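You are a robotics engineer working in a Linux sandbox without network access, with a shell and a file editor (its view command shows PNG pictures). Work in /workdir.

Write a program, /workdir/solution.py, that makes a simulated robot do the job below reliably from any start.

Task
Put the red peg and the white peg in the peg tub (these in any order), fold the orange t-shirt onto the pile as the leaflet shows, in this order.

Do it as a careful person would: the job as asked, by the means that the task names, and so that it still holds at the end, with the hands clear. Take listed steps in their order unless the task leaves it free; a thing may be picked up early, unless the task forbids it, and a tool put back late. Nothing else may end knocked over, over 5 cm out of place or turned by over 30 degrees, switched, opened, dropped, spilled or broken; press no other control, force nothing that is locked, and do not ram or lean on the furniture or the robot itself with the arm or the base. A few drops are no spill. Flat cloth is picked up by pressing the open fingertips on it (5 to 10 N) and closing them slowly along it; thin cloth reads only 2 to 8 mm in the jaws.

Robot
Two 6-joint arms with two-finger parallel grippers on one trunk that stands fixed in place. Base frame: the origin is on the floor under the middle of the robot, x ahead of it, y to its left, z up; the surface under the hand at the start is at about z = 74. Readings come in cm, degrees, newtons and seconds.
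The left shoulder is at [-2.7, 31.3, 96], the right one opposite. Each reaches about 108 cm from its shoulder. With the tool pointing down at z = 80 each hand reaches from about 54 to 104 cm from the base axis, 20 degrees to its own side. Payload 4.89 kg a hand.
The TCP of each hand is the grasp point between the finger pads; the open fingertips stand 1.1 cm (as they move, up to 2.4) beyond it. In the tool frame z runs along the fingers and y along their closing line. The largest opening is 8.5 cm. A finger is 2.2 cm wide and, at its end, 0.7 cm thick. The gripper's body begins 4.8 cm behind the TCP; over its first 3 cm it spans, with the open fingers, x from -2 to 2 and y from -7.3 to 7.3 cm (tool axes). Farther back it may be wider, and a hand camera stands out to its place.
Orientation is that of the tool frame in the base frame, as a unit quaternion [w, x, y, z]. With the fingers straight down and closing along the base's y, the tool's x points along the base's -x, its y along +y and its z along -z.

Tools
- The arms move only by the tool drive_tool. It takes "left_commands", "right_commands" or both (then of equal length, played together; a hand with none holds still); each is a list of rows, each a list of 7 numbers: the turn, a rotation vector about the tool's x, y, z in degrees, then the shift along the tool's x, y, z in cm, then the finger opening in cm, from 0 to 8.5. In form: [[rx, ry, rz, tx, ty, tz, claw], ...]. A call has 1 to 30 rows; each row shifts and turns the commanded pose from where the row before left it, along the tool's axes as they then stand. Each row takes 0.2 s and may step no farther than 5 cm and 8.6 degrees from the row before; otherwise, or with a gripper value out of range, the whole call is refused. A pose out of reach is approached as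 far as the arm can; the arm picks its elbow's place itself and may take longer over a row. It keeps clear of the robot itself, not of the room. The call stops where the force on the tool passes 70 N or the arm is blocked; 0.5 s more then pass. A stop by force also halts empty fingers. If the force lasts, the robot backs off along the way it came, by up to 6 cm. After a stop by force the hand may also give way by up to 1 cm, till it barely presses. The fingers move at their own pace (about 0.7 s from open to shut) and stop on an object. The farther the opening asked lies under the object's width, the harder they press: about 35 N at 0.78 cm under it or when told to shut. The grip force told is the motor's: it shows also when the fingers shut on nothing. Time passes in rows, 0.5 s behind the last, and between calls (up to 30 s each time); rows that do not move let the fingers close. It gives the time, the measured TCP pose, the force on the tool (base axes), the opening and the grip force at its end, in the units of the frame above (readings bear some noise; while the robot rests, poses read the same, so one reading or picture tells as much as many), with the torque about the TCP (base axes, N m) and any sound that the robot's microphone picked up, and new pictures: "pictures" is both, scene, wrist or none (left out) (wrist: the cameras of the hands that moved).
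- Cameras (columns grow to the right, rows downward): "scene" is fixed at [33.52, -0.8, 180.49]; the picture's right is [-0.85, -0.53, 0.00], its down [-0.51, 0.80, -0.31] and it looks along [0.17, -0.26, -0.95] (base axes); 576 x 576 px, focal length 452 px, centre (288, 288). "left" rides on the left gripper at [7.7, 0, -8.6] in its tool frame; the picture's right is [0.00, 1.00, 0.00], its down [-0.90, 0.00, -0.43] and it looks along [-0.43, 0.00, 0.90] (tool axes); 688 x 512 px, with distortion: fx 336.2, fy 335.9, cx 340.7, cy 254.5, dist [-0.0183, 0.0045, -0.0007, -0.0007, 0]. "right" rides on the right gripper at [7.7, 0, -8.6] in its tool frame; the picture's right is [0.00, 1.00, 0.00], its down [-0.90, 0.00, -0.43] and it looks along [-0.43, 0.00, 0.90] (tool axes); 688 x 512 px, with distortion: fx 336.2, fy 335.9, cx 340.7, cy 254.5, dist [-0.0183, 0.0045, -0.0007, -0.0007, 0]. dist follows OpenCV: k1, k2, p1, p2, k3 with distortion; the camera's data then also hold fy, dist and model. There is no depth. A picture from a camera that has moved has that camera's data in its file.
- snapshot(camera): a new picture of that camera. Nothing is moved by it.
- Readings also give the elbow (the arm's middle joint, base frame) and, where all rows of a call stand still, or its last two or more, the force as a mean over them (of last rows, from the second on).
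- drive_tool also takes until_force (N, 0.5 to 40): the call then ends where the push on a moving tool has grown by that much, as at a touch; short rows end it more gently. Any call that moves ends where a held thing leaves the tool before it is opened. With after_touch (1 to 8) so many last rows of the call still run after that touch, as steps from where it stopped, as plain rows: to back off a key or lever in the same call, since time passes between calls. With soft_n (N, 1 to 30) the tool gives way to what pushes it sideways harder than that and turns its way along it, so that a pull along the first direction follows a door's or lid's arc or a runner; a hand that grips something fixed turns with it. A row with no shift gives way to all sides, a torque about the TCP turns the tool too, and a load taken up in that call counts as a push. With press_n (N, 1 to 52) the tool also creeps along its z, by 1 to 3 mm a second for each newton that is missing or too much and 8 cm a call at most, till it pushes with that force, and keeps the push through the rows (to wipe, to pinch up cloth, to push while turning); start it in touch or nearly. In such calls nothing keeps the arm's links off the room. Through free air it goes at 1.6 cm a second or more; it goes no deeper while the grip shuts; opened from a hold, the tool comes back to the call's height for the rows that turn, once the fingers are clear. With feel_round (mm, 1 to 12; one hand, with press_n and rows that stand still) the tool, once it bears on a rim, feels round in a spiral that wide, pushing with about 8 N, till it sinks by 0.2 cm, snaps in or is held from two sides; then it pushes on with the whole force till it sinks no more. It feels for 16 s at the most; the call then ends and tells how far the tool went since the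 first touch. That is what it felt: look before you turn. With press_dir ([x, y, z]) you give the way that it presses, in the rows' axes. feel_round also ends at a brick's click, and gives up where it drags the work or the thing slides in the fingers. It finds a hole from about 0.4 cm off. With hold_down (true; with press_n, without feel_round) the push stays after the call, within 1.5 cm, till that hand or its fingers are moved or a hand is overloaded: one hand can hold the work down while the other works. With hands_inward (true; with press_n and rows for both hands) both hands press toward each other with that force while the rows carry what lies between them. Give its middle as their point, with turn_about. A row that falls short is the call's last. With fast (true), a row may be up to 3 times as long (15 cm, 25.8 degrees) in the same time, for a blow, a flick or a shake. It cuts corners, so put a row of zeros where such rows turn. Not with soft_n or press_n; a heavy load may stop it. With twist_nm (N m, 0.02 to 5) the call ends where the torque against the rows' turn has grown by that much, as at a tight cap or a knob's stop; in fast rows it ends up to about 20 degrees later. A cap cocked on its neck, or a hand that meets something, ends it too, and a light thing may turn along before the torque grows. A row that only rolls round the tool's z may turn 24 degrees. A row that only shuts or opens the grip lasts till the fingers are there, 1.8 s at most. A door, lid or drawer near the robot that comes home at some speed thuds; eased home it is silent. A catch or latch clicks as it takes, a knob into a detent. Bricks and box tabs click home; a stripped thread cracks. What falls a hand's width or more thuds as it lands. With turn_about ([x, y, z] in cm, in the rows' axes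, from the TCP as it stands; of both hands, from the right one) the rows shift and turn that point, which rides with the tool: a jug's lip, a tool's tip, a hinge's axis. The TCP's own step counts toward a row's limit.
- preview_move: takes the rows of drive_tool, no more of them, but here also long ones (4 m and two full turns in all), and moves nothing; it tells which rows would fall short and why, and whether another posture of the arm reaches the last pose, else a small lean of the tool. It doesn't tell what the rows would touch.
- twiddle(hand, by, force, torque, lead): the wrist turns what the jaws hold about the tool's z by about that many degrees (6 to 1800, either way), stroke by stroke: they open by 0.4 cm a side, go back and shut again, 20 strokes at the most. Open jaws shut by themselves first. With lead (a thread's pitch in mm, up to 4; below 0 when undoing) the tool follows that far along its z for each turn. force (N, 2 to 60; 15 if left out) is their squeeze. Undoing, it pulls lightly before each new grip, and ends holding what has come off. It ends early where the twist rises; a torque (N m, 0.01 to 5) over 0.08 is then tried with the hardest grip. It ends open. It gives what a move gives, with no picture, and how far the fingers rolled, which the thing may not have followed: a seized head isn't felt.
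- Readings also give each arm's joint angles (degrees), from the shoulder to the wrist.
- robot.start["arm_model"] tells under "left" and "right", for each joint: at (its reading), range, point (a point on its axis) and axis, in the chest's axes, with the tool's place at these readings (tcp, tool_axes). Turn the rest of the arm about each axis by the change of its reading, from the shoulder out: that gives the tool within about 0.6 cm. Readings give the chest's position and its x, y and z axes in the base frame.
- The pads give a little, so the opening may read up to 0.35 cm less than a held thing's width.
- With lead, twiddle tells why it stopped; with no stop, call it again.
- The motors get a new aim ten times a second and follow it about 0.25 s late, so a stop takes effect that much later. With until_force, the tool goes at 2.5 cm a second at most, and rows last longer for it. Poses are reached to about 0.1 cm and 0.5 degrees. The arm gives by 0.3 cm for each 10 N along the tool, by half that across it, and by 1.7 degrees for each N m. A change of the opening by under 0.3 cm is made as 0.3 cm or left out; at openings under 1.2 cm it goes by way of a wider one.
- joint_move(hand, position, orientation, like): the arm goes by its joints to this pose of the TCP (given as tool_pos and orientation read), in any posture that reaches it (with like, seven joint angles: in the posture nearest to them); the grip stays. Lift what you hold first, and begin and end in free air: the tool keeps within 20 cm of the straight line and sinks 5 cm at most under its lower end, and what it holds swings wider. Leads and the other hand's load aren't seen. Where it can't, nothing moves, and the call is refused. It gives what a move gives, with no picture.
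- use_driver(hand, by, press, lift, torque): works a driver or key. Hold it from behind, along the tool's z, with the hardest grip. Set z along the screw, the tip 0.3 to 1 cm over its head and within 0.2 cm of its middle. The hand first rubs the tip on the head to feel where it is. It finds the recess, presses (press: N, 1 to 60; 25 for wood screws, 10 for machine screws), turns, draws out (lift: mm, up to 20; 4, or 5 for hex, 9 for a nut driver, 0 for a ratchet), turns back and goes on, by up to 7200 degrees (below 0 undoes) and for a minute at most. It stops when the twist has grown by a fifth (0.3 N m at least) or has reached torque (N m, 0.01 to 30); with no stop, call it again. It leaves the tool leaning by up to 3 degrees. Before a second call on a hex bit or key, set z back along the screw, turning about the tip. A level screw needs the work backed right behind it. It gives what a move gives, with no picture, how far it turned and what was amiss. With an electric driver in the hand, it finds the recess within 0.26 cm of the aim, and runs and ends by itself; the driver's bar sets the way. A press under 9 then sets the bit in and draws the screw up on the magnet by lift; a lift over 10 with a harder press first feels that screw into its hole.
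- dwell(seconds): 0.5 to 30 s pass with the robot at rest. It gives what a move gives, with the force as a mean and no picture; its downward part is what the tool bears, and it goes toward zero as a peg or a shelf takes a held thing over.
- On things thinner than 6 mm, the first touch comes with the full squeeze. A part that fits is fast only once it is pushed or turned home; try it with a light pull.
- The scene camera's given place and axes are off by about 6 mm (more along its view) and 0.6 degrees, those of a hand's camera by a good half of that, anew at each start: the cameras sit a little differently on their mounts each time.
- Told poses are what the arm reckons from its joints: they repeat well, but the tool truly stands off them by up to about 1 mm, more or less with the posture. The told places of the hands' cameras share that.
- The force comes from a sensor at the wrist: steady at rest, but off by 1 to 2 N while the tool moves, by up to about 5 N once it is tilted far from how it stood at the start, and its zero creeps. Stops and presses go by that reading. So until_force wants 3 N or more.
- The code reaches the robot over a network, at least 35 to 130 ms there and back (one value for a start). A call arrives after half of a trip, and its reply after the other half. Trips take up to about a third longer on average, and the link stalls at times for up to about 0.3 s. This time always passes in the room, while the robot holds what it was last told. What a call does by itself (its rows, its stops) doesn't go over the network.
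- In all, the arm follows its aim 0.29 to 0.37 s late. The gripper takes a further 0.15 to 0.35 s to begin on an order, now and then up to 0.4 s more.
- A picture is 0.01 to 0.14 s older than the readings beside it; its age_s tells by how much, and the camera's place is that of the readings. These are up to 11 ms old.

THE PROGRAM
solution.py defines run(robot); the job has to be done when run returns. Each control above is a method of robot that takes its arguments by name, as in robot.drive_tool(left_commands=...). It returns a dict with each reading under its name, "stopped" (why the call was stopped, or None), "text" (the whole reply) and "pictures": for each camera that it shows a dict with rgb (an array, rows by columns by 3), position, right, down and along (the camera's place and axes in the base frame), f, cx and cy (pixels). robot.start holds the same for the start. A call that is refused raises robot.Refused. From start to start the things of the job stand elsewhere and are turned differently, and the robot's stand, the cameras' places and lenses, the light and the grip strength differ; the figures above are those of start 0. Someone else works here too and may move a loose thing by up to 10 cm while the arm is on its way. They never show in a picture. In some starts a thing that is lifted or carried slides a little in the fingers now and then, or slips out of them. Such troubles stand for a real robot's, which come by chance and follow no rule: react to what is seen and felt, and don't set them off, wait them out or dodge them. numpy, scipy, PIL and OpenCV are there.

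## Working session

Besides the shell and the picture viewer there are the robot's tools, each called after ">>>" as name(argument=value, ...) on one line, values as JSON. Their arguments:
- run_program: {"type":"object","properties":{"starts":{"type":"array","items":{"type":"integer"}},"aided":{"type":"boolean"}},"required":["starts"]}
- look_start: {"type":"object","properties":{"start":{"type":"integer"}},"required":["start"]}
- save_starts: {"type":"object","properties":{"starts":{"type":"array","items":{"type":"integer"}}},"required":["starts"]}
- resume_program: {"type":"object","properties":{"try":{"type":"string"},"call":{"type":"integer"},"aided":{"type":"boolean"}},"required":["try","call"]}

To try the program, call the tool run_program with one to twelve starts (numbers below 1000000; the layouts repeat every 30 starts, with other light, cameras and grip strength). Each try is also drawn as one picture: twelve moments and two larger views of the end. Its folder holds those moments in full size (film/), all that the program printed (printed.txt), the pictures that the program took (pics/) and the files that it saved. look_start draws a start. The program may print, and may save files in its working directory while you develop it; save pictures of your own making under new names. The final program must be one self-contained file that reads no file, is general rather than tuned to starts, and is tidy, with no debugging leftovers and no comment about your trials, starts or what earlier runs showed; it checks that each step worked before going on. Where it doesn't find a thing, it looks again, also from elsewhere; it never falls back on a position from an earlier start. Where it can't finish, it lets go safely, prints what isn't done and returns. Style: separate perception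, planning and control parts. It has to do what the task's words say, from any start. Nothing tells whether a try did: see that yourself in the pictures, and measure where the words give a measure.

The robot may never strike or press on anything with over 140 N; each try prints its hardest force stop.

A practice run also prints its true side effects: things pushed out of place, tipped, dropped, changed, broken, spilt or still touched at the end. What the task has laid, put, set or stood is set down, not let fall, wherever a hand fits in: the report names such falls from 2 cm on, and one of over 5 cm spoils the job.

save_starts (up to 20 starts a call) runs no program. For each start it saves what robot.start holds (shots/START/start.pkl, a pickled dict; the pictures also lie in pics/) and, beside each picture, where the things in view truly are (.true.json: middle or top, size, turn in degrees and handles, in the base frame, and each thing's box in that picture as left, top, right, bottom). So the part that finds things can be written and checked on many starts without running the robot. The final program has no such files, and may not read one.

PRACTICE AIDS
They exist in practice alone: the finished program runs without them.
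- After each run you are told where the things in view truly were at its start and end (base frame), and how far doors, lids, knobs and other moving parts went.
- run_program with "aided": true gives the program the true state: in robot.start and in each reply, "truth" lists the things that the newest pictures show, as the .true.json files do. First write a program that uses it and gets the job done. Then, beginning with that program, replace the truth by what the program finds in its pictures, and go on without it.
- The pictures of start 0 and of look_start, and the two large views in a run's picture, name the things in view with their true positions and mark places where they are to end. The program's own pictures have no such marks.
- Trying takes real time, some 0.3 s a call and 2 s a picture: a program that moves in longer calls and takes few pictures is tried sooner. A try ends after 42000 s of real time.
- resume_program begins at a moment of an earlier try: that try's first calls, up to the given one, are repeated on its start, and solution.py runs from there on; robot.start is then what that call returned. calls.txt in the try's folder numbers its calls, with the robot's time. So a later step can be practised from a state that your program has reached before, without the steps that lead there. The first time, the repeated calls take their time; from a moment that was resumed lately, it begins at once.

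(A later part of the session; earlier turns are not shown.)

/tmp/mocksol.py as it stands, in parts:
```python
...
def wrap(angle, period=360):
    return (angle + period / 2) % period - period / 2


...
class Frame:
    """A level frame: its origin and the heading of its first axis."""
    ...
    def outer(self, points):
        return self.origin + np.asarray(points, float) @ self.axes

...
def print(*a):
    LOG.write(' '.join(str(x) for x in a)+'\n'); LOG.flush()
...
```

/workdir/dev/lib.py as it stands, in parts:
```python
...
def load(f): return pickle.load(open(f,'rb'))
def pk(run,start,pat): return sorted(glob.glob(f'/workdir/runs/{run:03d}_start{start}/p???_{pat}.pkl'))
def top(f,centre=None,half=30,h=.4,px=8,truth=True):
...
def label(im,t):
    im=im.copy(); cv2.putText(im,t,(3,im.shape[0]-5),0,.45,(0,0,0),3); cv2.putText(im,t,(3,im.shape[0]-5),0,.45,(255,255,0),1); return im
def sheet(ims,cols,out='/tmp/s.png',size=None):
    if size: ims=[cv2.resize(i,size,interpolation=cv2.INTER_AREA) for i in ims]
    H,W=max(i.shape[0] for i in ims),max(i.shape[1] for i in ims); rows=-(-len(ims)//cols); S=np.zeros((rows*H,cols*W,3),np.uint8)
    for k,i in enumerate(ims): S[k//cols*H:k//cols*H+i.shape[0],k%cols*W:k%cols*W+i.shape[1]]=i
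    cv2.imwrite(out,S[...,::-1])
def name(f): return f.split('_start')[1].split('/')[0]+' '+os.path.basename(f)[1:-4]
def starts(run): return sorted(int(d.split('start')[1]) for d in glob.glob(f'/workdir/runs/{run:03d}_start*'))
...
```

View /tmp/s.png

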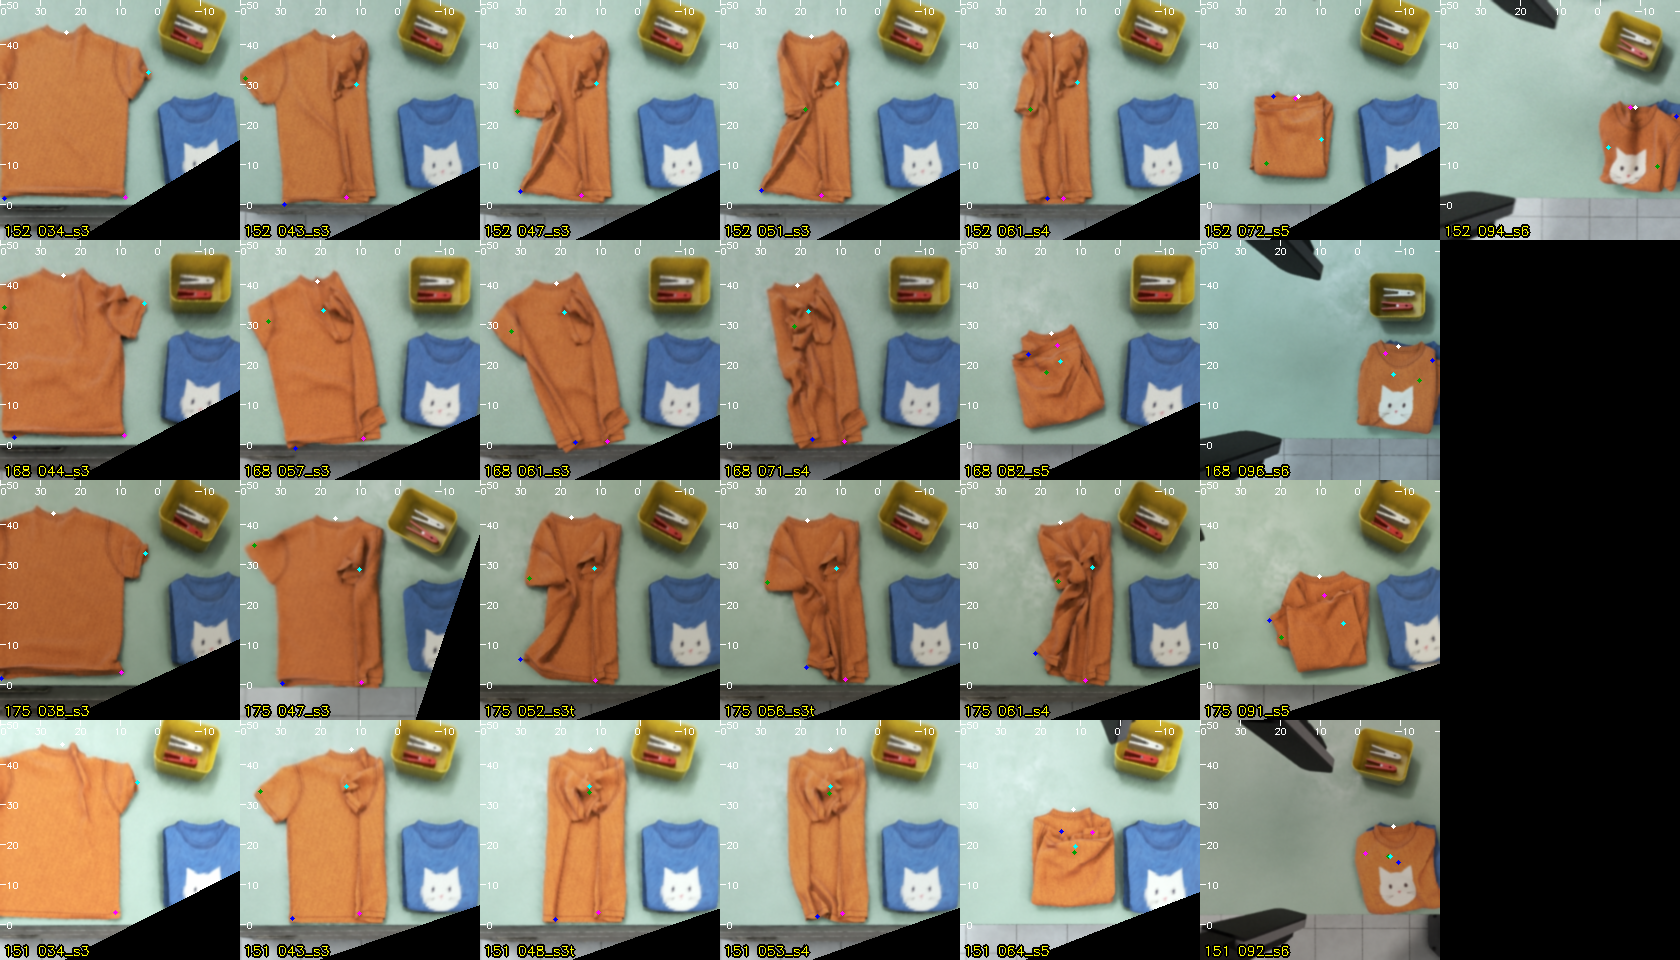

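```bash
cd /workdir; for s in 179 170 163 164; do echo "=== $s"; grep -vE "^  t=|picture|PEG|plan peg|truth|PILE|^left|^right|TEXT" runs/013_start$s/log.txt | cut -c1-170; grep truth runs/013_start$s/log.txt | tail -1; done
```

```text
=== 179
LAYOUT 29 {} frame -44.5 arms [[-57.2, -7.0], [1.7, -66.9]]
   plan s1 2.5 cost 7.9 pen 0 {'l': [12.3, 44.0, 197.0], 'r': [19.0, 25.6, 197.0]} 1.0s
   plan s2 2.5 cost 55.0 pen 5 {'l': [12.7, 37.4, 177.2], 'r': [11.5, 12.0, 177.2]} 7.3s
laying the shirt flat: the fingers did not get the cloth
   plan s2 2.5 cost 55.0 pen 5 {'l': [12.7, 37.4, 177.4], 'r': [11.6, 11.8, 177.4]} 8.0s
   plan s2 2.5 NONE 1.9s
MEAS s3 [3.1, 25.1] -4.9 len 42.6 
     left [16.0, 16.2, 16.1, 16.0, 16.2, 16.1, 18.3, 20.6, 21.2, 15.0] 
     right [-15.9, -16.4, -16.2, -16.1, -16.0, -15.8, -19.1, -20.7, -20.2, -15.9]
   plan s3 2.5 cost 3.8 pen 0 {'r': [31.2, 2.7, 265.1], 'l': [4.1, 9.7, 265.1]} 9.6s
MEAS s3 [-0.3, 12.5] -1.9 len 42.9 
     left [16.0, 16.1, 16.0, 16.2, 16.1, 16.2, 20.8, 23.9, 24.0, 16.7] 
     right [-9.2, -9.3, -9.6, -9.6, -9.7, -9.8, -9.7, -10.1, -10.6, -10.5]
MEAS s3t [-0.3, 12.6] -1.8 len 42.9 
     left [15.9, 16.2, 16.2, 16.1, 16.2, 16.1, 20.7, 23.8, 24.1, 17.0] 
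     right [-9.3, -9.4, -9.7, -9.7, -9.8, -9.9, -9.8, -10.2, -10.7, -10.4]
   plan s3t 2.5 cost 1.4 pen 0.0 {'l': [33.0, 3.0, -91.8]} 0.7s
MEAS s3t [0.0, 12.4] -2.2 len 43.8 
     left [16.2, 16.2, 16.2, 16.1, 16.1, 16.2, 20.6, 23.9, 24.5, 17.8, 8.8] 
     right [-9.2, -9.2, -9.5, -9.5, -9.4, -9.2, -8.9, -8.3, -7.9, -8.6, -5.8]
MEAS s3 [-0.0, 12.3] -2.0 len 43.8 
     left [16.3, 16.2, 16.2, 16.1, 16.1, 16.2, 20.3, 23.7, 24.6, 17.7, 9.3] 
     right [-9.3, -9.4, -9.5, -9.5, -9.4, -9.2, -8.9, -8.4, -8.0, -8.7, -5.9]
   plan s3 2.5 cost 50.6 pen 0 {'l': [33.5, 35.4, 88.0], 'r': [3.4, 27.6, 88.0]} 26.0s
MEAS s3 [-0.3, 12.1] -2.3 len 43.0 
     left [7.6, 8.4, 8.9, 9.3, 9.6, 9.8, 10.0, 10.1, 10.3, 10.4] 
     right [-9.4, -9.3, -9.3, -9.4, -9.4, -9.4, -9.3, -9.3, -9.6, -9.6]
MEAS s3t [-0.3, 12.1] -2.2 len 43.0 
     left [7.7, 8.3, 8.9, 9.2, 9.6, 9.9, 10.1, 10.3, 10.2, 10.4, 8.3] 
     right [-9.5, -9.3, -9.4, -9.4, -9.5, -9.3, -9.1, -9.4, -9.6, -9.7, -5.5]
   plan s3t 2.5 cost 2.3 pen 0.0 {'l': [32.5, 19.2, 87.8]} 0.7s
MEAS s3t [0.3, 12.1] -3.9 len 43.4 
     left [8.9, 9.4, 9.7, 9.8, 9.8, 9.9, 9.6, 8.6, 8.9, 9.8, 8.6] 
     right [-9.5, -9.3, -9.4, -9.5, -9.4, -9.4, -9.1, -8.8, -9.1, -8.9, -5.8]
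MEAS s4 [0.3, 12.2] -3.8 len 43.5 
     left [8.8, 9.3, 9.4, 9.6, 9.7, 9.7, 9.4, 8.4, 8.7, 9.6, 8.4] 
     right [-9.7, -9.4, -9.5, -9.5, -9.6, -9.5, -9.3, -9.0, -9.1, -9.1, -6.0]
   plan s4 2.5 cost 6.3 pen 0.0 {'l': [1.4, 19.3, 176.2], 'r': [1.0, 4.6, 176.2]} 3.2s
MEAS s4 [5.9, 10.9] -1.3 len 21.6 
     left [10.2, 10.1, 9.8, 10.1, 10.4] 
     right [-9.4, -9.9, -10.2, -10.0, -10.3]
MEAS s5 up False off [2.0, 20.1] -2.5 len 21.8 misfit 20.8  
     left [10.0, 10.1, 10.3, 10.3, 10.5] 
     right [-9.8, -10.3, -10.3, -10.3, -10.4]
   plan s5 2.5 cost 30.7 pen 12.5 {'l': [9.2, 20.1, 87.5], 'r': [22.5, 19.9, 62.5]} 30.3s
MEAS s5 up True off [-1.2, -0.5] 7.0 len 21.3 misfit 3.1 [] 
     left [9.2, 9.8, 10.3, 10.4, 10.3] 
     right [-9.5, -9.8, -10.1, -10.6, -10.6]
MEAS s6 up True off [-1.2, -0.5] 7.1 len 21.3 misfit 3.1 [] 
     left [9.1, 9.8, 10.3, 10.4, 10.3] 
     right [-9.5, -9.8, -10.1, -10.6, -10.7]
   plan s6 2.5 cost 24.8 pen 0 {'l': [22.2, -2.9, 7.1], 'r': [23.6, -14.8, 7.1]} 15.2s
MEAS s6 up True off [-0.6, -0.4] 6.0 len 21.3 misfit 2.3 [] 
     left [9.3, 9.8, 10.1, 10.3, 9.9] 
     right [-9.6, -9.8, -10.0, -10.2, -10.4]
   plan s6 2.5 cost 25.0 pen 0 {'l': [23.0, -2.9, 6.0], 'r': [23.6, -14.9, 6.0]} 15.6s
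MEAS s6 up True off [-0.2, -0.3] 4.3 len 21.3 misfit 1.4 [] 
     left [9.3, 9.8, 10.2, 10.3, 10.0] 
     right [-9.5, -9.8, -9.9, -10.2, -10.5]
END
   truth s6 {'centre': [13.6, -9.8, 5.2], 'corners': [[24.1, -19.1, 5.3], [23.8, -0.2, 3.9], [4.0, -1.3, 3.9], [4.6, -19.8, 6.9]], 'top_z': 81.7, 'own_corners': [[23.7, -3.8, 5.6], [24.1, -13.7, 5.5], [16.0, -5.3, 4.7], [15.3, -10.1, 5.8]], 'lies_open': 0.28, 'neck': [23.3, -10.9, 4.9]}
=== 170
LAYOUT 20 {} frame 0.0 arms [[-20.1, 94.7], [-20.1, 10.7]]
   plan s1 2.5 cost 3.7 pen 0 {'l': [11.6, 28.3, 191.1], 'r': [16.3, 10.1, 191.1]} 1.4s
   plan s2 2.5 cost 14.2 pen 0 {'l': [12.7, 43.0, 177.0], 'r': [11.3, 17.0, 177.0]} 3.4s
laying the shirt flat: a move was stopped: stopped in row 3 (left hand): the held thing left the tool; the commanded pose is now the measured one
   plan s2 2.5 cost 15.3 pen 0 {'l': [11.4, 41.5, 176.0], 'r': [9.7, 17.1, 176.0]} 3.4s
   plan s2 2.5 cost 6.2 pen 0 {'l': [36.2, 52.1, 87.4], 'r': [5.9, 45.7, 87.4]} 1.2s
MEAS s3 [2.2, 30.8] -3.3 len 42.9 
     left [15.8, 15.8, 15.9, 15.9, 15.7, 15.8, 20.2, 22.8, 23.4, 16.1] 
     right [-15.9, -15.8, -15.8, -15.8, -15.7, -15.5, -16.3, -18.6, -19.2, -16.8]
   plan s3 2.5 cost 6.3 pen 0 {'r': [34.0, 10.5, 266.7], 'l': [4.6, 15.7, 266.7]} 7.7s
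MEAS s3 [2.2, 29.2] -0.6 len 42.8 
     left [15.8, 15.9, 15.7, 15.8, 15.8, 15.9, 20.1, 22.7, 23.4, 15.8] 
     right [-9.2, -8.7, -8.7, -8.6, -8.6, -8.8, -8.7, -9.1, -9.6, -10.0]
MEAS s3t [2.2, 29.1] -0.4 len 42.6 
     left [15.7, 15.9, 15.8, 15.8, 15.8, 15.9, 19.9, 22.5, 23.3, 16.0] 
     right [-9.1, -8.7, -8.6, -8.6, -8.6, -8.7, -8.9, -9.3, -9.7, -10.0]
MEAS s3 [2.2, 29.0] -0.0 len 42.6 
     left [16.0, 16.0, 15.8, 15.8, 15.8, 15.8, 19.8, 22.4, 23.4, 15.8] 
     right [-9.0, -8.4, -8.6, -8.6, -8.6, -8.8, -9.0, -9.4, -9.8, -10.2]
   plan s3 2.5 cost 6.3 pen 0 {'l': [35.3, 52.0, 90.0], 'r': [5.3, 44.2, 90.0]} 1.1s
MEAS s3 [1.6, 29.4] -0.6 len 42.8 
     left [9.8, 9.6, 9.5, 9.5, 9.6, 9.4, 9.3, 9.3, 9.3, 9.6] 
     right [-8.8, -8.6, -8.5, -8.7, -8.6, -8.6, -8.7, -9.1, -9.5, -9.6]
MEAS s3t [1.6, 29.5] -0.9 len 42.8 
     left [9.9, 9.6, 9.6, 9.5, 9.5, 9.4, 9.3, 9.3, 9.6, 9.7] 
     right [-8.9, -8.4, -8.6, -8.5, -8.7, -8.6, -8.7, -8.9, -9.2, -9.6]
MEAS s4 [1.6, 30.1] -1.6 len 42.8 
     left [9.3, 9.0, 9.1, 9.0, 9.1, 9.0, 9.1, 9.1, 9.4, 9.5] 
     right [-9.3, -9.2, -9.1, -9.0, -9.1, -9.0, -8.9, -9.2, -9.5, -9.7]
   plan s4 2.5 cost 20.2 pen 0.0 {'l': [2.3, 37.3, 178.4], 'r': [2.3, 22.8, 178.4]} 12.1s
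MEAS s4 [5.2, 31.4] -3.7 len 22.6 
     left [9.3, 9.2, 9.4, 9.9, 10.2] 
     right [-9.3, -9.3, -9.2, -9.8, -10.3]
MEAS s5 up False off [8.1, 41.9] -13.2 len 22.9 misfit 45.5  
     left [9.3, 9.7, 10.0, 10.1, 10.4] 
     right [-9.3, -9.6, -9.9, -10.2, -10.3]
   plan s5 2.5 cost 113.9 pen 74.1 {'l': [8.7, 39.7, 85.4], 'r': [22.6, 39.5, 85.4]} 27.7s
MEAS s5 up True off [-1.9, 12.2] 15.7 len 20.9 misfit 15.7 ['its edges are off those of the pile', 'it is not square'] 
     left [7.3, 8.4, 8.8, 9.2, 9.4] 
     right [-7.0, -8.5, -8.8, -9.2, -9.2]
MEAS s6 up True off [-2.0, 12.2] 15.5 len 21.0 misfit 15.7 ['its edges are off those of the pile', 'it is not square'] 
     left [7.3, 8.4, 8.8, 9.2, 9.3] 
     right [-6.9, -8.5, -8.8, -9.2, -9.3]
   plan s6 2.5 cost 42.8 pen 40 {'r': [13.5, -7.9, -65.9]} 0.9s
MEAS s6 up True off [-0.2, 5.8] -2.5 len 22.4 misfit 6.3 ['its size is not that of the pile', 'its edges are off those of the pile', 'it is not square'] 
     left [8.9, 10.5, 12.3, 13.5, 7.8] 
     right [-8.8, -10.7, -12.3, -12.7, -12.7]
   plan s6 2.5 cost 42.7 pen 40 {'r': [14.1, -17.9, -83.9]} 0.9s
MEAS s6 up True off [0.1, 1.8] -68.9 len 30.9 misfit 18.5 ['its size is not that of the pile', 'its edges are off those of the pile', 'it is not square'] 
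     left [7.4, 8.2, 9.2, 10.0, 10.2, 8.9, 7.7] 
     right [-6.3, -7.7, -8.6, -9.5, -10.4, -9.4, -6.8]
Not done: fold the shirt onto the pile (the shirt is folded, but its size is not that of the pile and its edges are off those of the pile and it is not square).
END
   truth s6 {'centre': [11.8, -8.1, 4.4], 'corners': [[25.1, -22.6, 4.8], [11.3, 9.3, 1.0], [2.7, 0.9, 4.1], [12.1, -22.3, 5.5]], 'top_z': 83.4, 'own_corners': [[13.0, 8.0, 1.4], [14.8, -2.3, 1.3], [17.7, -10.5, 4.8], [10.9, 0.4, 2.1]], 'lies_open': 0.36, 'neck': [24.5, -11.5, 4.3]}
=== 163
LAYOUT 13 {'misfit': 0.5, 'shifts': 1} frame 0.0 arms [[-49.8, 67.3], [-49.8, -16.7]]
   plan s1 2.5 cost 0.5 pen 0 {'l': [10.6, 35.0, 203.4], 'r': [19.2, 17.9, 203.4]} 1.8s
   plan s2 2.5 cost 18.4 pen 0 {'l': [12.1, 36.8, 177.1], 'r': [10.8, 11.7, 177.1]} 5.7s
   plan s2 2.5 cost 6.7 pen 0 {'l': [33.7, 46.0, 91.0], 'r': [6.2, 39.2, 91.0]} 0.8s
MEAS s3 [2.9, 24.1] 0.2 len 43.0 
     left [15.8, 15.8, 15.9, 15.9, 15.7, 15.9, 17.3, 22.7, 21.4, 16.0, 6.0] 
     right [-15.8, -15.9, -15.9, -15.9, -15.5, -15.5, -19.9, -22.3, -22.0, -16.4, -4.8]
   plan s3 2.5 cost 6.6 pen 0 {'r': [34.7, 2.2, 270.2], 'l': [5.9, 9.0, 270.2]} 3.7s
MEAS s3 [2.4, 22.6] 2.2 len 42.8 
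     left [15.5, 15.8, 15.8, 15.9, 15.7, 15.9, 17.2, 22.8, 21.9, 16.7] 
     right [-8.7, -8.5, -8.4, -8.4, -8.3, -8.3, -8.2, -8.8, -9.5, -10.1]
MEAS s3t [2.4, 22.6] 2.2 len 42.8 
     left [15.7, 15.7, 15.8, 15.8, 15.7, 15.9, 17.2, 22.6, 21.9, 16.7] 
     right [-8.7, -8.5, -8.4, -8.6, -8.3, -8.3, -8.2, -8.8, -9.6, -10.1]
MEAS s3 [2.4, 22.4] 2.9 len 42.9 
     left [15.4, 15.8, 15.8, 15.8, 15.6, 15.6, 16.8, 22.2, 21.8, 17.4] 
     right [-8.6, -8.4, -8.4, -8.4, -8.4, -8.4, -8.4, -9.1, -9.9, -10.5]
   plan s3 2.5 cost 6.6 pen 0 {'l': [32.3, 46.0, 92.9], 'r': [5.4, 37.8, 92.9]} 0.9s
MEAS s3 [1.5, 21.1] 5.8 len 43.0 
     left [10.1, 10.1, 10.1, 9.9, 9.7, 9.7, 9.3, 8.9, 8.9, 8.9] 
     right [-8.4, -8.4, -8.4, -8.4, -8.4, -8.4, -8.4, -9.0, -9.7, -10.3]
MEAS s3t [1.5, 21.0] 6.0 len 43.1 
     left [10.2, 10.2, 10.1, 9.9, 9.7, 9.7, 9.3, 8.9, 8.8, 8.8, 7.2] 
     right [-8.4, -8.4, -8.4, -8.6, -8.4, -8.4, -8.5, -9.1, -9.7, -10.3, -6.3]
MEAS s4 [1.4, 22.2] 4.2 len 43.0 
     left [9.1, 9.2, 9.3, 9.2, 9.1, 9.2, 8.9, 8.8, 8.7, 8.8] 
     right [-9.4, -9.3, -9.4, -9.3, -9.0, -8.9, -8.8, -9.1, -9.8, -10.3]
   plan s4 2.5 cost 4.0 pen 0.0 {'l': [1.6, 29.3, 184.2], 'r': [2.7, 14.8, 184.2]} 1.6s
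MEAS s4 [5.1, 21.7] 2.6 len 21.9 
     left [9.4, 9.4, 9.6, 9.8, 9.9] 
     right [-9.2, -9.4, -9.6, -9.8, -10.0]
MEAS s5 up False off [4.4, 33.0] -1.8 len 22.0 misfit 33.7  
     left [9.5, 9.5, 9.7, 9.8, 10.0] 
     right [-9.4, -9.5, -9.7, -9.9, -10.0]
   plan s5 2.5 cost 48.1 pen 24.5 {'l': [7.7, 30.4, 92.3], 'r': [20.7, 31.4, 92.3]} 12.4s
MEAS s5 up True off [-1.3, 0.1] 11.2 len 21.4 misfit 3.9 ['its size is not that of the pile'] 
     left [8.4, 9.6, 10.1, 10.3, 9.9] 
     right [-9.2, -9.6, -10.0, -10.2, -10.6]
MEAS s6 up True off [-1.3, 0.1] 11.2 len 21.4 misfit 3.9 ['its size is not that of the pile'] 
     left [8.4, 9.7, 10.1, 10.3, 9.9] 
     right [-9.2, -9.6, -10.0, -10.2, -10.6]
   plan s6 2.5 cost 43.0 pen 40 {'r': [22.1, -8.4, 15.4]} 1.2s
MEAS s6 up True off [-1.4, 0.1] 11.6 len 21.5 misfit 4.1 ['its size is not that of the pile'] 
     left [8.3, 9.7, 10.1, 10.4, 9.9] 
     right [-9.2, -9.6, -10.0, -10.3, -10.7]
Not done: fold the shirt onto the pile (the shirt is folded, but its size is not that of the pile).
END
   truth s6 {'centre': [11.8, -10.4, 4.8], 'corners': [[23.7, -19.4, 5.0], [19.3, 0.9, 1.0], [0.8, -6.1, 3.3], [5.0, -21.7, 5.8]], 'top_z': 82.5, 'own_corners': [[20.2, -0.4, 2.2], [22.5, -12.9, 5.4], [13.2, -6.1, 5.2], [15.4, -10.9, 5.9]], 'lies_open': 0.29, 'neck': [22.3, -8.1, 4.4]}
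=== 164
LAYOUT 14 {'misfit': 0.5, 'shifts': 1, 'beyond': -1.5} frame -0.5 arms [[-35.1, 42.4], [-34.4, -41.6]]
   plan s1 2.5 cost 0.5 pen 0 {'l': [14.6, 29.5, 189.1], 'r': [18.5, 10.9, 189.1]} 1.6s
   plan s2 2.5 cost 11.4 pen 0 {'l': [11.2, 37.7, 178.6], 'r': [10.5, 11.2, 178.6]} 2.1s
   plan s2 2.5 cost 5.0 pen 0 {'l': [33.3, 43.6, 90.9], 'r': [7.0, 37.0, 90.9]} 1.3s
MEAS s3 [3.3, 21.7] 3.7 len 42.9 
     left [14.4, 15.3, 15.3, 15.6, 15.4, 15.3, 15.6, 20.2, 19.7, 16.9] 
     right [-13.9, -14.5, -15.0, -15.3, -15.7, -16.0, -20.8, -23.3, -20.7, -15.2]
   plan s3 2.5 cost 3.5 pen 0 {'l': [34.9, 1.2, 273.7], 'r': [6.3, 8.8, 273.7]} 1.4s
MEAS s3 [3.4, 20.5] 6.0 len 42.6 
     left [14.5, 15.3, 15.3, 15.6, 15.5, 15.4, 15.2, 19.2, 19.8, 16.6] 
     right [-8.6, -9.1, -9.7, -10.3, -10.7, -10.9, -11.1, -11.2, -11.4, -12.0]
MEAS s3t [3.3, 20.5] 6.0 len 42.7 
     left [14.3, 15.5, 15.3, 15.5, 15.4, 15.4, 15.2, 18.9, 20.0, 16.7] 
     right [-8.7, -9.1, -9.7, -10.3, -10.8, -11.0, -11.2, -11.2, -11.4, -12.0]
   plan s3t 2.5 cost 0.0 pen 0.0 {'l': [39.0, 14.5, -84.0]} 0.5s
MEAS s3t [3.5, 20.5] 6.4 len 42.4 
     left [14.5, 15.3, 15.2, 15.6, 15.4, 15.3, 15.2, 18.6, 19.6, 16.6] 
     right [-9.3, -10.1, -10.9, -11.2, -11.2, -10.8, -10.1, -9.5, -8.6, -8.0]
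   plan s3t 2.5 cost 0.1 pen 0.0 {'l': [20.0, 13.1, -83.6]} 0.4s
MEAS s3t [3.8, 20.6] 6.9 len 42.0 
     left [14.9, 15.3, 15.4, 15.7, 15.4, 15.3, 15.1, 19.0, 19.1, 15.8] 
     right [-9.3, -10.0, -9.4, -8.1, -8.8, -9.9, -10.2, -10.2, -10.1, -9.5]
MEAS s3 [3.9, 19.9] 9.8 len 42.2 
     left [14.2, 15.8, 15.5, 15.6, 15.4, 14.9, 14.6, 16.7, 18.7, 16.0] 
     right [-8.9, -9.6, -9.0, -7.9, -9.2, -10.3, -10.8, -11.1, -11.4, -10.2]
   plan s3 2.5 cost 4.0 pen 0 {'l': [32.6, 43.7, 99.8], 'r': [6.2, 36.3, 99.8]} 1.4s
MEAS s3 [2.7, 19.4] 10.7 len 42.9 
     left [9.1, 10.2, 10.3, 9.9, 9.9, 9.4, 9.1, 8.7, 8.9, 9.0] 
     right [-8.8, -9.6, -9.5, -8.6, -9.2, -10.5, -10.9, -11.3, -11.1, -11.5]
MEAS s3t [2.7, 19.4] 10.7 len 42.9 
     left [9.0, 10.2, 10.3, 9.9, 9.9, 9.5, 9.1, 8.7, 9.0, 9.2] 
     right [-8.8, -9.5, -9.5, -8.6, -9.2, -10.5, -10.9, -11.2, -11.0, -11.5]
   plan s3t 2.5 cost 0.0 pen 0.0 {'l': [10.2, 29.2, 100.7]} 0.5s
MEAS s3t [2.6, 19.2] 11.3 len 43.0 
     left [8.7, 9.2, 8.9, 8.8, 8.7, 9.3, 9.0, 8.6, 8.8, 8.8, 5.0] 
     right [-8.7, -9.5, -9.4, -8.6, -9.4, -10.7, -11.0, -11.4, -11.4, -12.0, -0.1]
MEAS s4 [2.6, 19.5] 8.6 len 42.8 
     left [8.5, 9.1, 9.1, 9.1, 9.5, 10.2, 9.9, 9.9, 10.3, 10.5] 
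     right [-8.7, -9.5, -9.1, -8.3, -8.5, -9.7, -10.1, -10.1, -10.0, -10.5]
   plan s4 2.5 cost 3.8 pen 0.0 {'l': [2.9, 26.8, 188.6], 'r': [4.4, 12.5, 188.6]} 1.6s
MEAS s4 [5.0, 19.3] 10.8 len 24.4 
     left [10.3, 10.3, 10.1, 10.1, 10.4, 10.1] 
     right [-9.8, -10.2, -10.3, -10.2, -10.2, -7.5]
MEAS s5 up False off [5.4, 32.5] 3.6 len 24.4 misfit 33.8  
     left [9.9, 10.5, 10.5, 10.5, 10.5, 10.1] 
     right [-10.0, -10.5, -10.4, -10.5, -10.4, -8.2]
   plan s5 2.5 cost 11.4 pen 0.0 {'r': [6.2, 29.5, 99.8], 'l': [21.4, 32.2, 99.8]} 16.0s
MEAS s5 up True off [-0.9, 1.8] -0.6 len 24.1 misfit 2.2 ['its edges are off those of the pile'] 
     left [8.8, 10.4, 10.7, 10.5, 9.9, 7.3] 
     right [-10.1, -10.6, -10.5, -10.3, -10.3, -9.6]
MEAS s6 up True off [-0.9, 1.8] -0.3 len 24.1 misfit 2.1 ['its size is not that of the pile', 'its edges are off those of the pile'] 
     left [8.7, 10.5, 10.7, 10.5, 9.9, 7.2] 
     right [-10.0, -10.6, -10.6, -10.4, -10.3, -9.7]
   plan s6 2.5 cost 7.8 pen 0 {'l': [5.9, -20.3, -84.0], 'r': [20.9, -18.3, -84.0]} 8.6s
MEAS s6 up True off [-0.8, 1.3] 1.4 len 24.3 misfit 1.9 ['its size is not that of the pile', 'its edges are off those of the pile'] 
     left [9.8, 10.7, 11.0, 10.6, 10.1, 7.8] 
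     right [-10.0, -10.9, -10.7, -10.6, -10.5, -10.3]
Not done: fold the shirt onto the pile (the shirt is folded, but its size is not that of the pile and its edges are off those of the pile).
END
   truth s6 {'centre': [11.9, -8.9, 5.1], 'corners': [[25.6, -18.4, 5.3], [23.5, -0.6, 3.2], [1.5, -2.7, 2.9], [6.4, -21.2, 6.3]], 'top_z': 81.5, 'own_corners': [[19.4, 0.2, 0.9], [15.4, -6.0, 4.6], [18.8, -9.1, 4.2], [12.7, -9.0, 6.3]], 'lies_open': 0.32, 'neck': [24.0, -5.9, 4.3]}
```

View /tmp/s2.png

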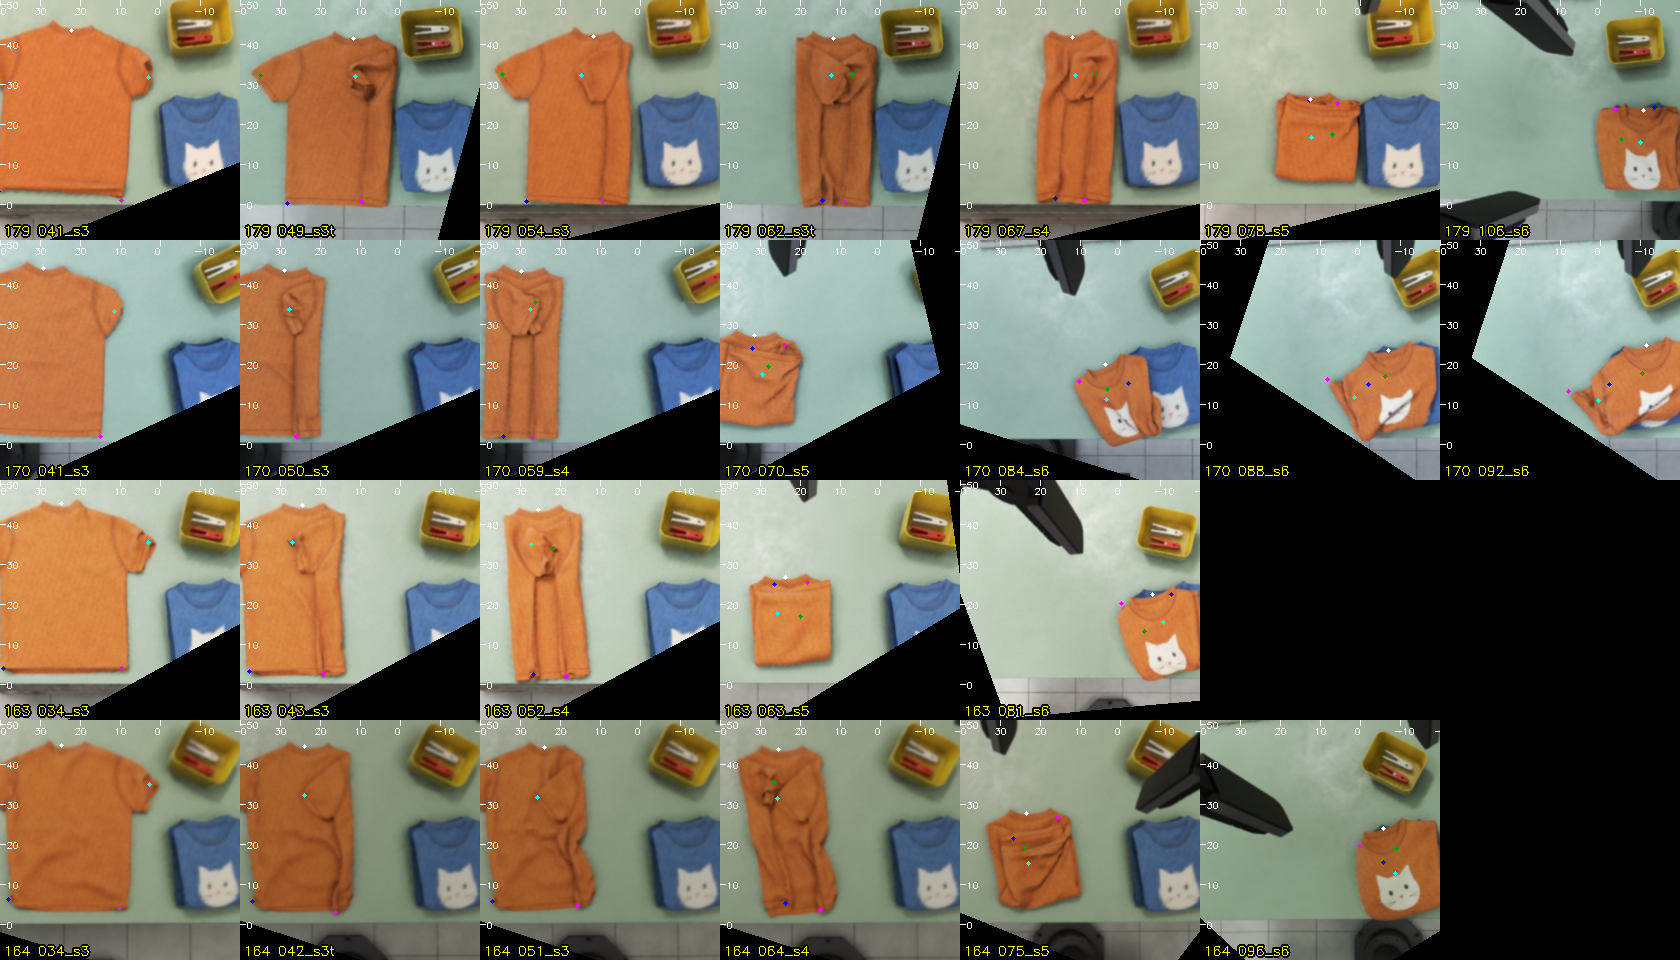

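```bash
cd /workdir; cat > /tmp/a.py <<'E'
from lib import *
ims=[]
for s in (152,168,151,179,163,164):
    fs=pk(13,s,'s5_*'); fs=[f for f in fs]
    for f,h in ((fs[0],1.2),(fs[-1],5.5),(pk(13,s,'s6_*')[-1],5.5)):
        T=load(f)['truth']; c=T['orange t-shirt']['centre'][:2] if h<3 else T['pile']['centre'][:2]
        im=top(f,centre=c,half=17,h=h,px=8)
        if h>3:
            P=T['pile']; fr=Frame(c,wrap(P['yaw']+90,180)); q=fr.outer(np.array([[1,1],[1,-1],[-1,-1],[-1,1]])*[11.45,9.45])
            cv2.polylines(im,[np.int32((np.array(c)+17-q)[:,::-1]*8)],True,(0,255,0),1)
        ims.append(label(im,name(f)))
sheet(ims,6)
E
dev/py /tmp/a.py
```

```text
(no output)
```

View /tmp/s.png

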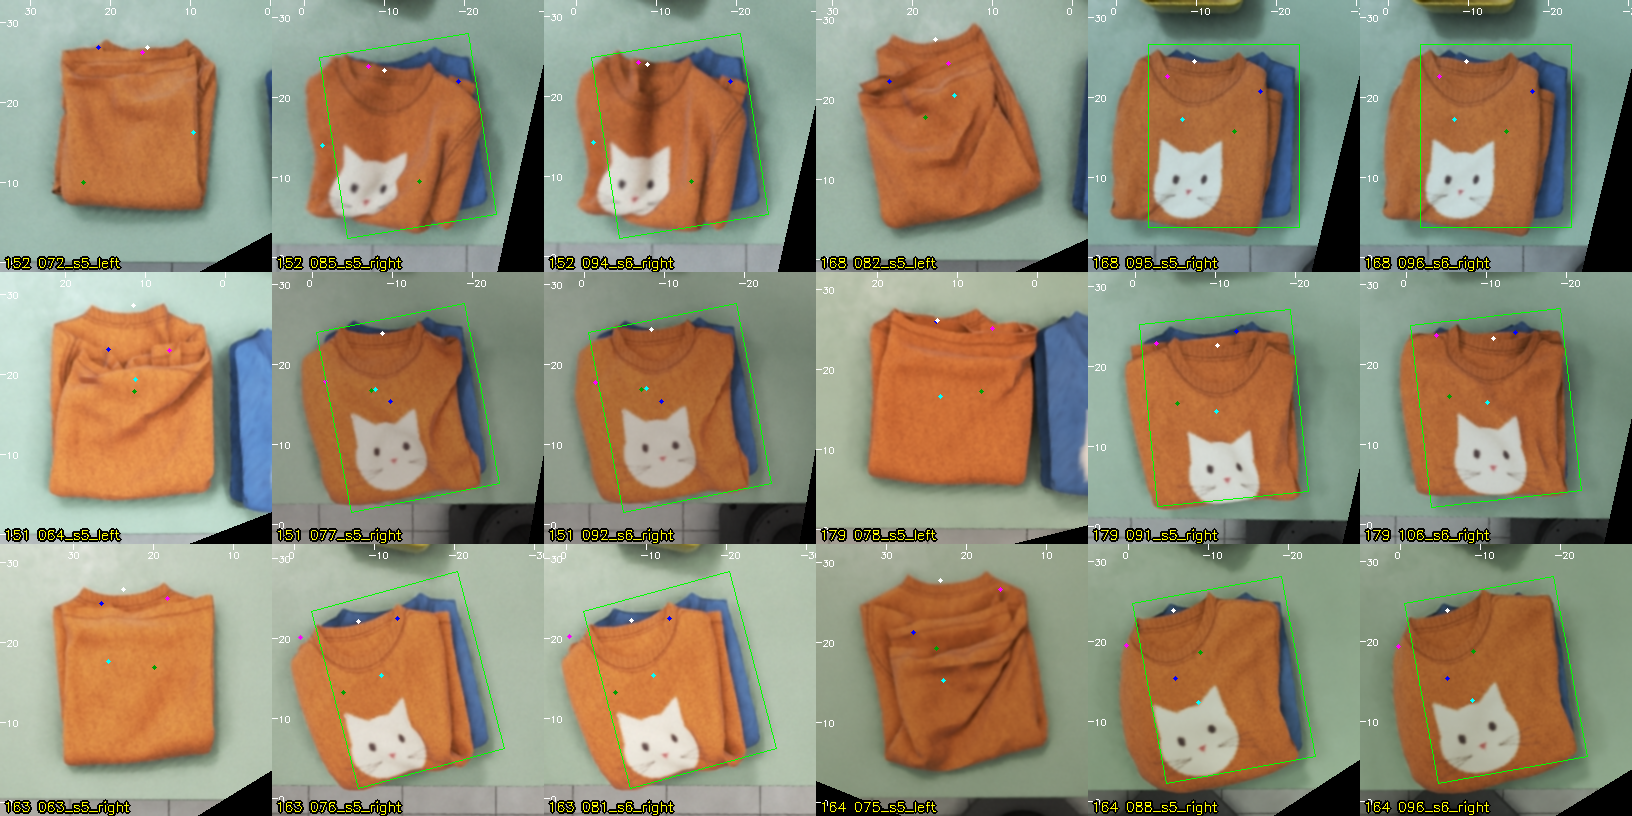

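```bash
cd /workdir; cat > /tmp/a.py <<'E'
from lib import *
for run in (12,13):
  for s in starts(run):
    last={}; out=[]
    for f in pk(run,s,'*'):
        if 'survey' in f: continue
        T=load(f)['truth']
        for k in ('pile','pile0'):
            if k in T:
                v=np.array([*T[k]['centre'][:3],wrap(T[k]['yaw']+90,180)])
                if k not in last or np.abs(v-last[k])[:3].max()>.35 or abs(v-last[k])[3]>1.4:
                    out.append(f"{name(f).split()[1]} {k} {np.round(v,1).tolist()}"); last[k]=v
    print(run,s,'\n     '.join(out))
print(load(pk(13,163,'s6_*')[-1])['truth'].keys(), load(pk(13,163,'s6_*')[-1])['truth']['pile'])
E
dev/py /tmp/a.py
```

```text
12 120 005_peg_right pile [14.8, -9.8, 3.1, 5.0]
     005_peg_right pile0 [16.0, -9.0, 1.0, 3.0]
12 121 005_peg_right pile [14.3, -10.0, 3.1, 0.5]
     005_peg_right pile0 [15.3, -9.6, 1.0, -1.5]
12 122 006_peg_right pile [20.8, -10.5, 3.1, 6.0]
     006_peg_right pile0 [22.0, -9.6, 1.0, 3.0]
12 124 005_peg_right pile [15.6, -11.7, 3.1, 4.0]
     005_peg_right pile0 [16.8, -11.0, 1.0, 1.0]
12 126 005_peg_right pile [15.5, -8.6, 3.1, 1.0]
     005_peg_right pile0 [16.5, -8.2, 1.0, -1.0]
12 130 006_peg_right pile [14.0, -11.7, 3.1, 3.5]
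     006_peg_right pile0 [15.1, -11.1, 1.0, 1.5]
     072_s5hang_scene pile [14.1, -12.4, 3.1, 6.5]
     074_s5x2_right pile [14.5, -14.2, 3.1, 10.5]
     074_s5x2_right pile0 [15.3, -11.8, 1.0, 4.5]
12 132 005_peg_right pile [14.5, -10.5, 3.1, 5.0]
     005_peg_right pile0 [15.7, -9.7, 1.0, 2.0]
     073_s5hang_scene pile [14.7, -11.6, 3.1, 9.0]
     073_s5hang_scene pile0 [15.7, -10.0, 1.0, 4.0]
12 134 005_peg_right pile [15.7, -11.7, 3.1, 6.0]
     005_peg_right pile0 [16.9, -10.8, 1.0, 4.0]
     072_s5x2_right pile [15.8, -12.7, 3.1, 8.0]
12 137 005_peg_left pile [14.7, -13.2, 3.1, 3.0]
     005_peg_left pile0 [15.9, -12.6, 1.0, 0.0]
12 140 005_peg_right pile [15.2, -11.6, 3.1, 8.0]
     005_peg_right pile0 [16.3, -10.6, 1.0, 5.0]
12 145 005_peg_right pile [16.2, -11.9, 3.1, 2.0]
     005_peg_right pile0 [17.3, -11.4, 1.0, 0.0]
12 149 005_peg_right pile [15.8, -10.6, 3.1, 4.0]
     005_peg_right pile0 [17.0, -9.9, 1.0, 1.0]
13 150 005_peg_right pile [14.6, -9.7, 3.1, 5.0]
     005_peg_right pile0 [15.8, -8.9, 1.0, 3.0]
13 151 005_peg_right pile [14.7, -9.9, 3.1, 0.0]
     005_peg_right pile0 [15.7, -9.5, 1.0, -2.0]
     073_s5hang_scene pile [14.7, -10.6, 3.1, 5.0]
     075_s5x2_left pile [14.6, -11.9, 3.1, 11.0]
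13 152 005_peg_right pile [15.0, -9.9, 3.1, 6.0]
     005_peg_right pile0 [16.2, -8.9, 1.0, 3.0]
     077_s5hang_scene pile [15.2, -12.9, 3.1, 9.0]
     077_s5hang_scene pile0 [16.2, -9.4, 1.0, 3.0]
13 157 005_peg_right pile [13.7, -11.2, 3.1, 1.5]
     005_peg_right pile0 [14.7, -10.8, 1.0, -1.5]
13 159 005_peg_right pile [14.7, -11.1, 3.1, 0.0]
     005_peg_right pile0 [15.8, -10.8, 1.0, -3.0]
13 163 005_peg_right pile [14.4, -11.1, 3.1, 5.0]
     005_peg_right pile0 [15.6, -10.4, 1.0, 2.0]
     072_s5hang_scene pile [14.7, -12.7, 3.1, 11.0]
     072_s5hang_scene pile0 [15.6, -10.9, 1.0, 6.0]
     074_s5x2_left pile [14.9, -14.2, 3.1, 15.0]
     074_s5x2_left pile0 [15.6, -11.5, 1.0, 8.0]
13 164 005_peg_right pile [15.2, -11.3, 3.1, 6.5]
     005_peg_right pile0 [16.4, -10.3, 1.0, 4.5]
     086_s5x2_right pile [15.2, -12.0, 3.1, 10.5]
     086_s5x2_right pile0 [16.3, -10.7, 1.0, 7.5]
13 167 005_peg_left pile [14.5, -10.4, 3.1, 3.0]
     005_peg_left pile0 [15.7, -9.8, 1.0, 0.0]
13 168 005_peg_right pile [14.8, -10.5, 3.1, -6.0]
     005_peg_right pile0 [15.8, -10.7, 1.0, -9.0]
     087_s5hang_scene pile [15.1, -14.0, 3.1, 2.0]
     091_s5hang_scene pile [15.2, -13.5, 3.1, 0.0]
13 170 005_peg_right pile [14.7, -12.1, 3.1, 8.0]
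     005_peg_right pile0 [15.8, -11.1, 1.0, 5.0]
13 175 005_peg_right pile [15.1, -11.2, 3.1, 2.0]
     005_peg_right pile0 [16.1, -10.7, 1.0, 0.0]
     073_s5x0_left pile [16.6, -10.1, 3.9, 11.0]
     075_s5x2_left pile [15.4, -9.7, 3.7, 3.0]
     077_s5_left pile [15.4, -10.7, 3.1, 3.0]
     077_s5_left pile0 [15.8, -11.5, 1.0, -2.0]
     078_s5x0_left pile [17.3, -10.1, 4.0, 17.0]
     080_s5x1_left pile [16.1, -9.4, 6.8, 12.0]
     080_s5x1_left pile0 [15.3, -13.0, 1.0, -3.0]
     084_s5_left pile [16.1, -12.9, 3.1, 8.0]
     085_s5x0_left pile [16.3, -12.0, 5.3, 11.0]
     085_s5x0_left pile0 [14.6, -15.7, 1.0, -6.0]
     087_s5x1_left pile [16.3, -11.3, 4.5, 12.0]
     091_s5_left pile [16.1, -13.4, 3.1, 10.0]
13 179 005_peg_right pile [14.6, -9.5, 3.1, 3.5]
     005_peg_right pile0 [15.8, -8.9, 1.0, 0.5]
     074_s4x2_left pile [14.8, -9.8, 3.1, -0.5]
     087_s5hang_scene pile [14.8, -10.5, 3.1, 3.5]
     089_s5x2_left pile [14.8, -11.1, 3.1, 5.5]
     102_s6x1_left pile0 [15.6, -9.1, 1.0, 2.5]
dict_keys(['red peg', 'peg tub top', 'white peg', 'orange t-shirt', 'pile', 'pile0', 'peg tub']) {'name': 'folded blue t-shirt', 'centre': array([ 14.76152748, -14.15456103,   3.1       ]), 'size': [18.9, 22.9, 2.1], 'yaw': np.float64(-75.0), 'tilt': 0, 'foot_top_z': [76.1, 78.2]}
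```

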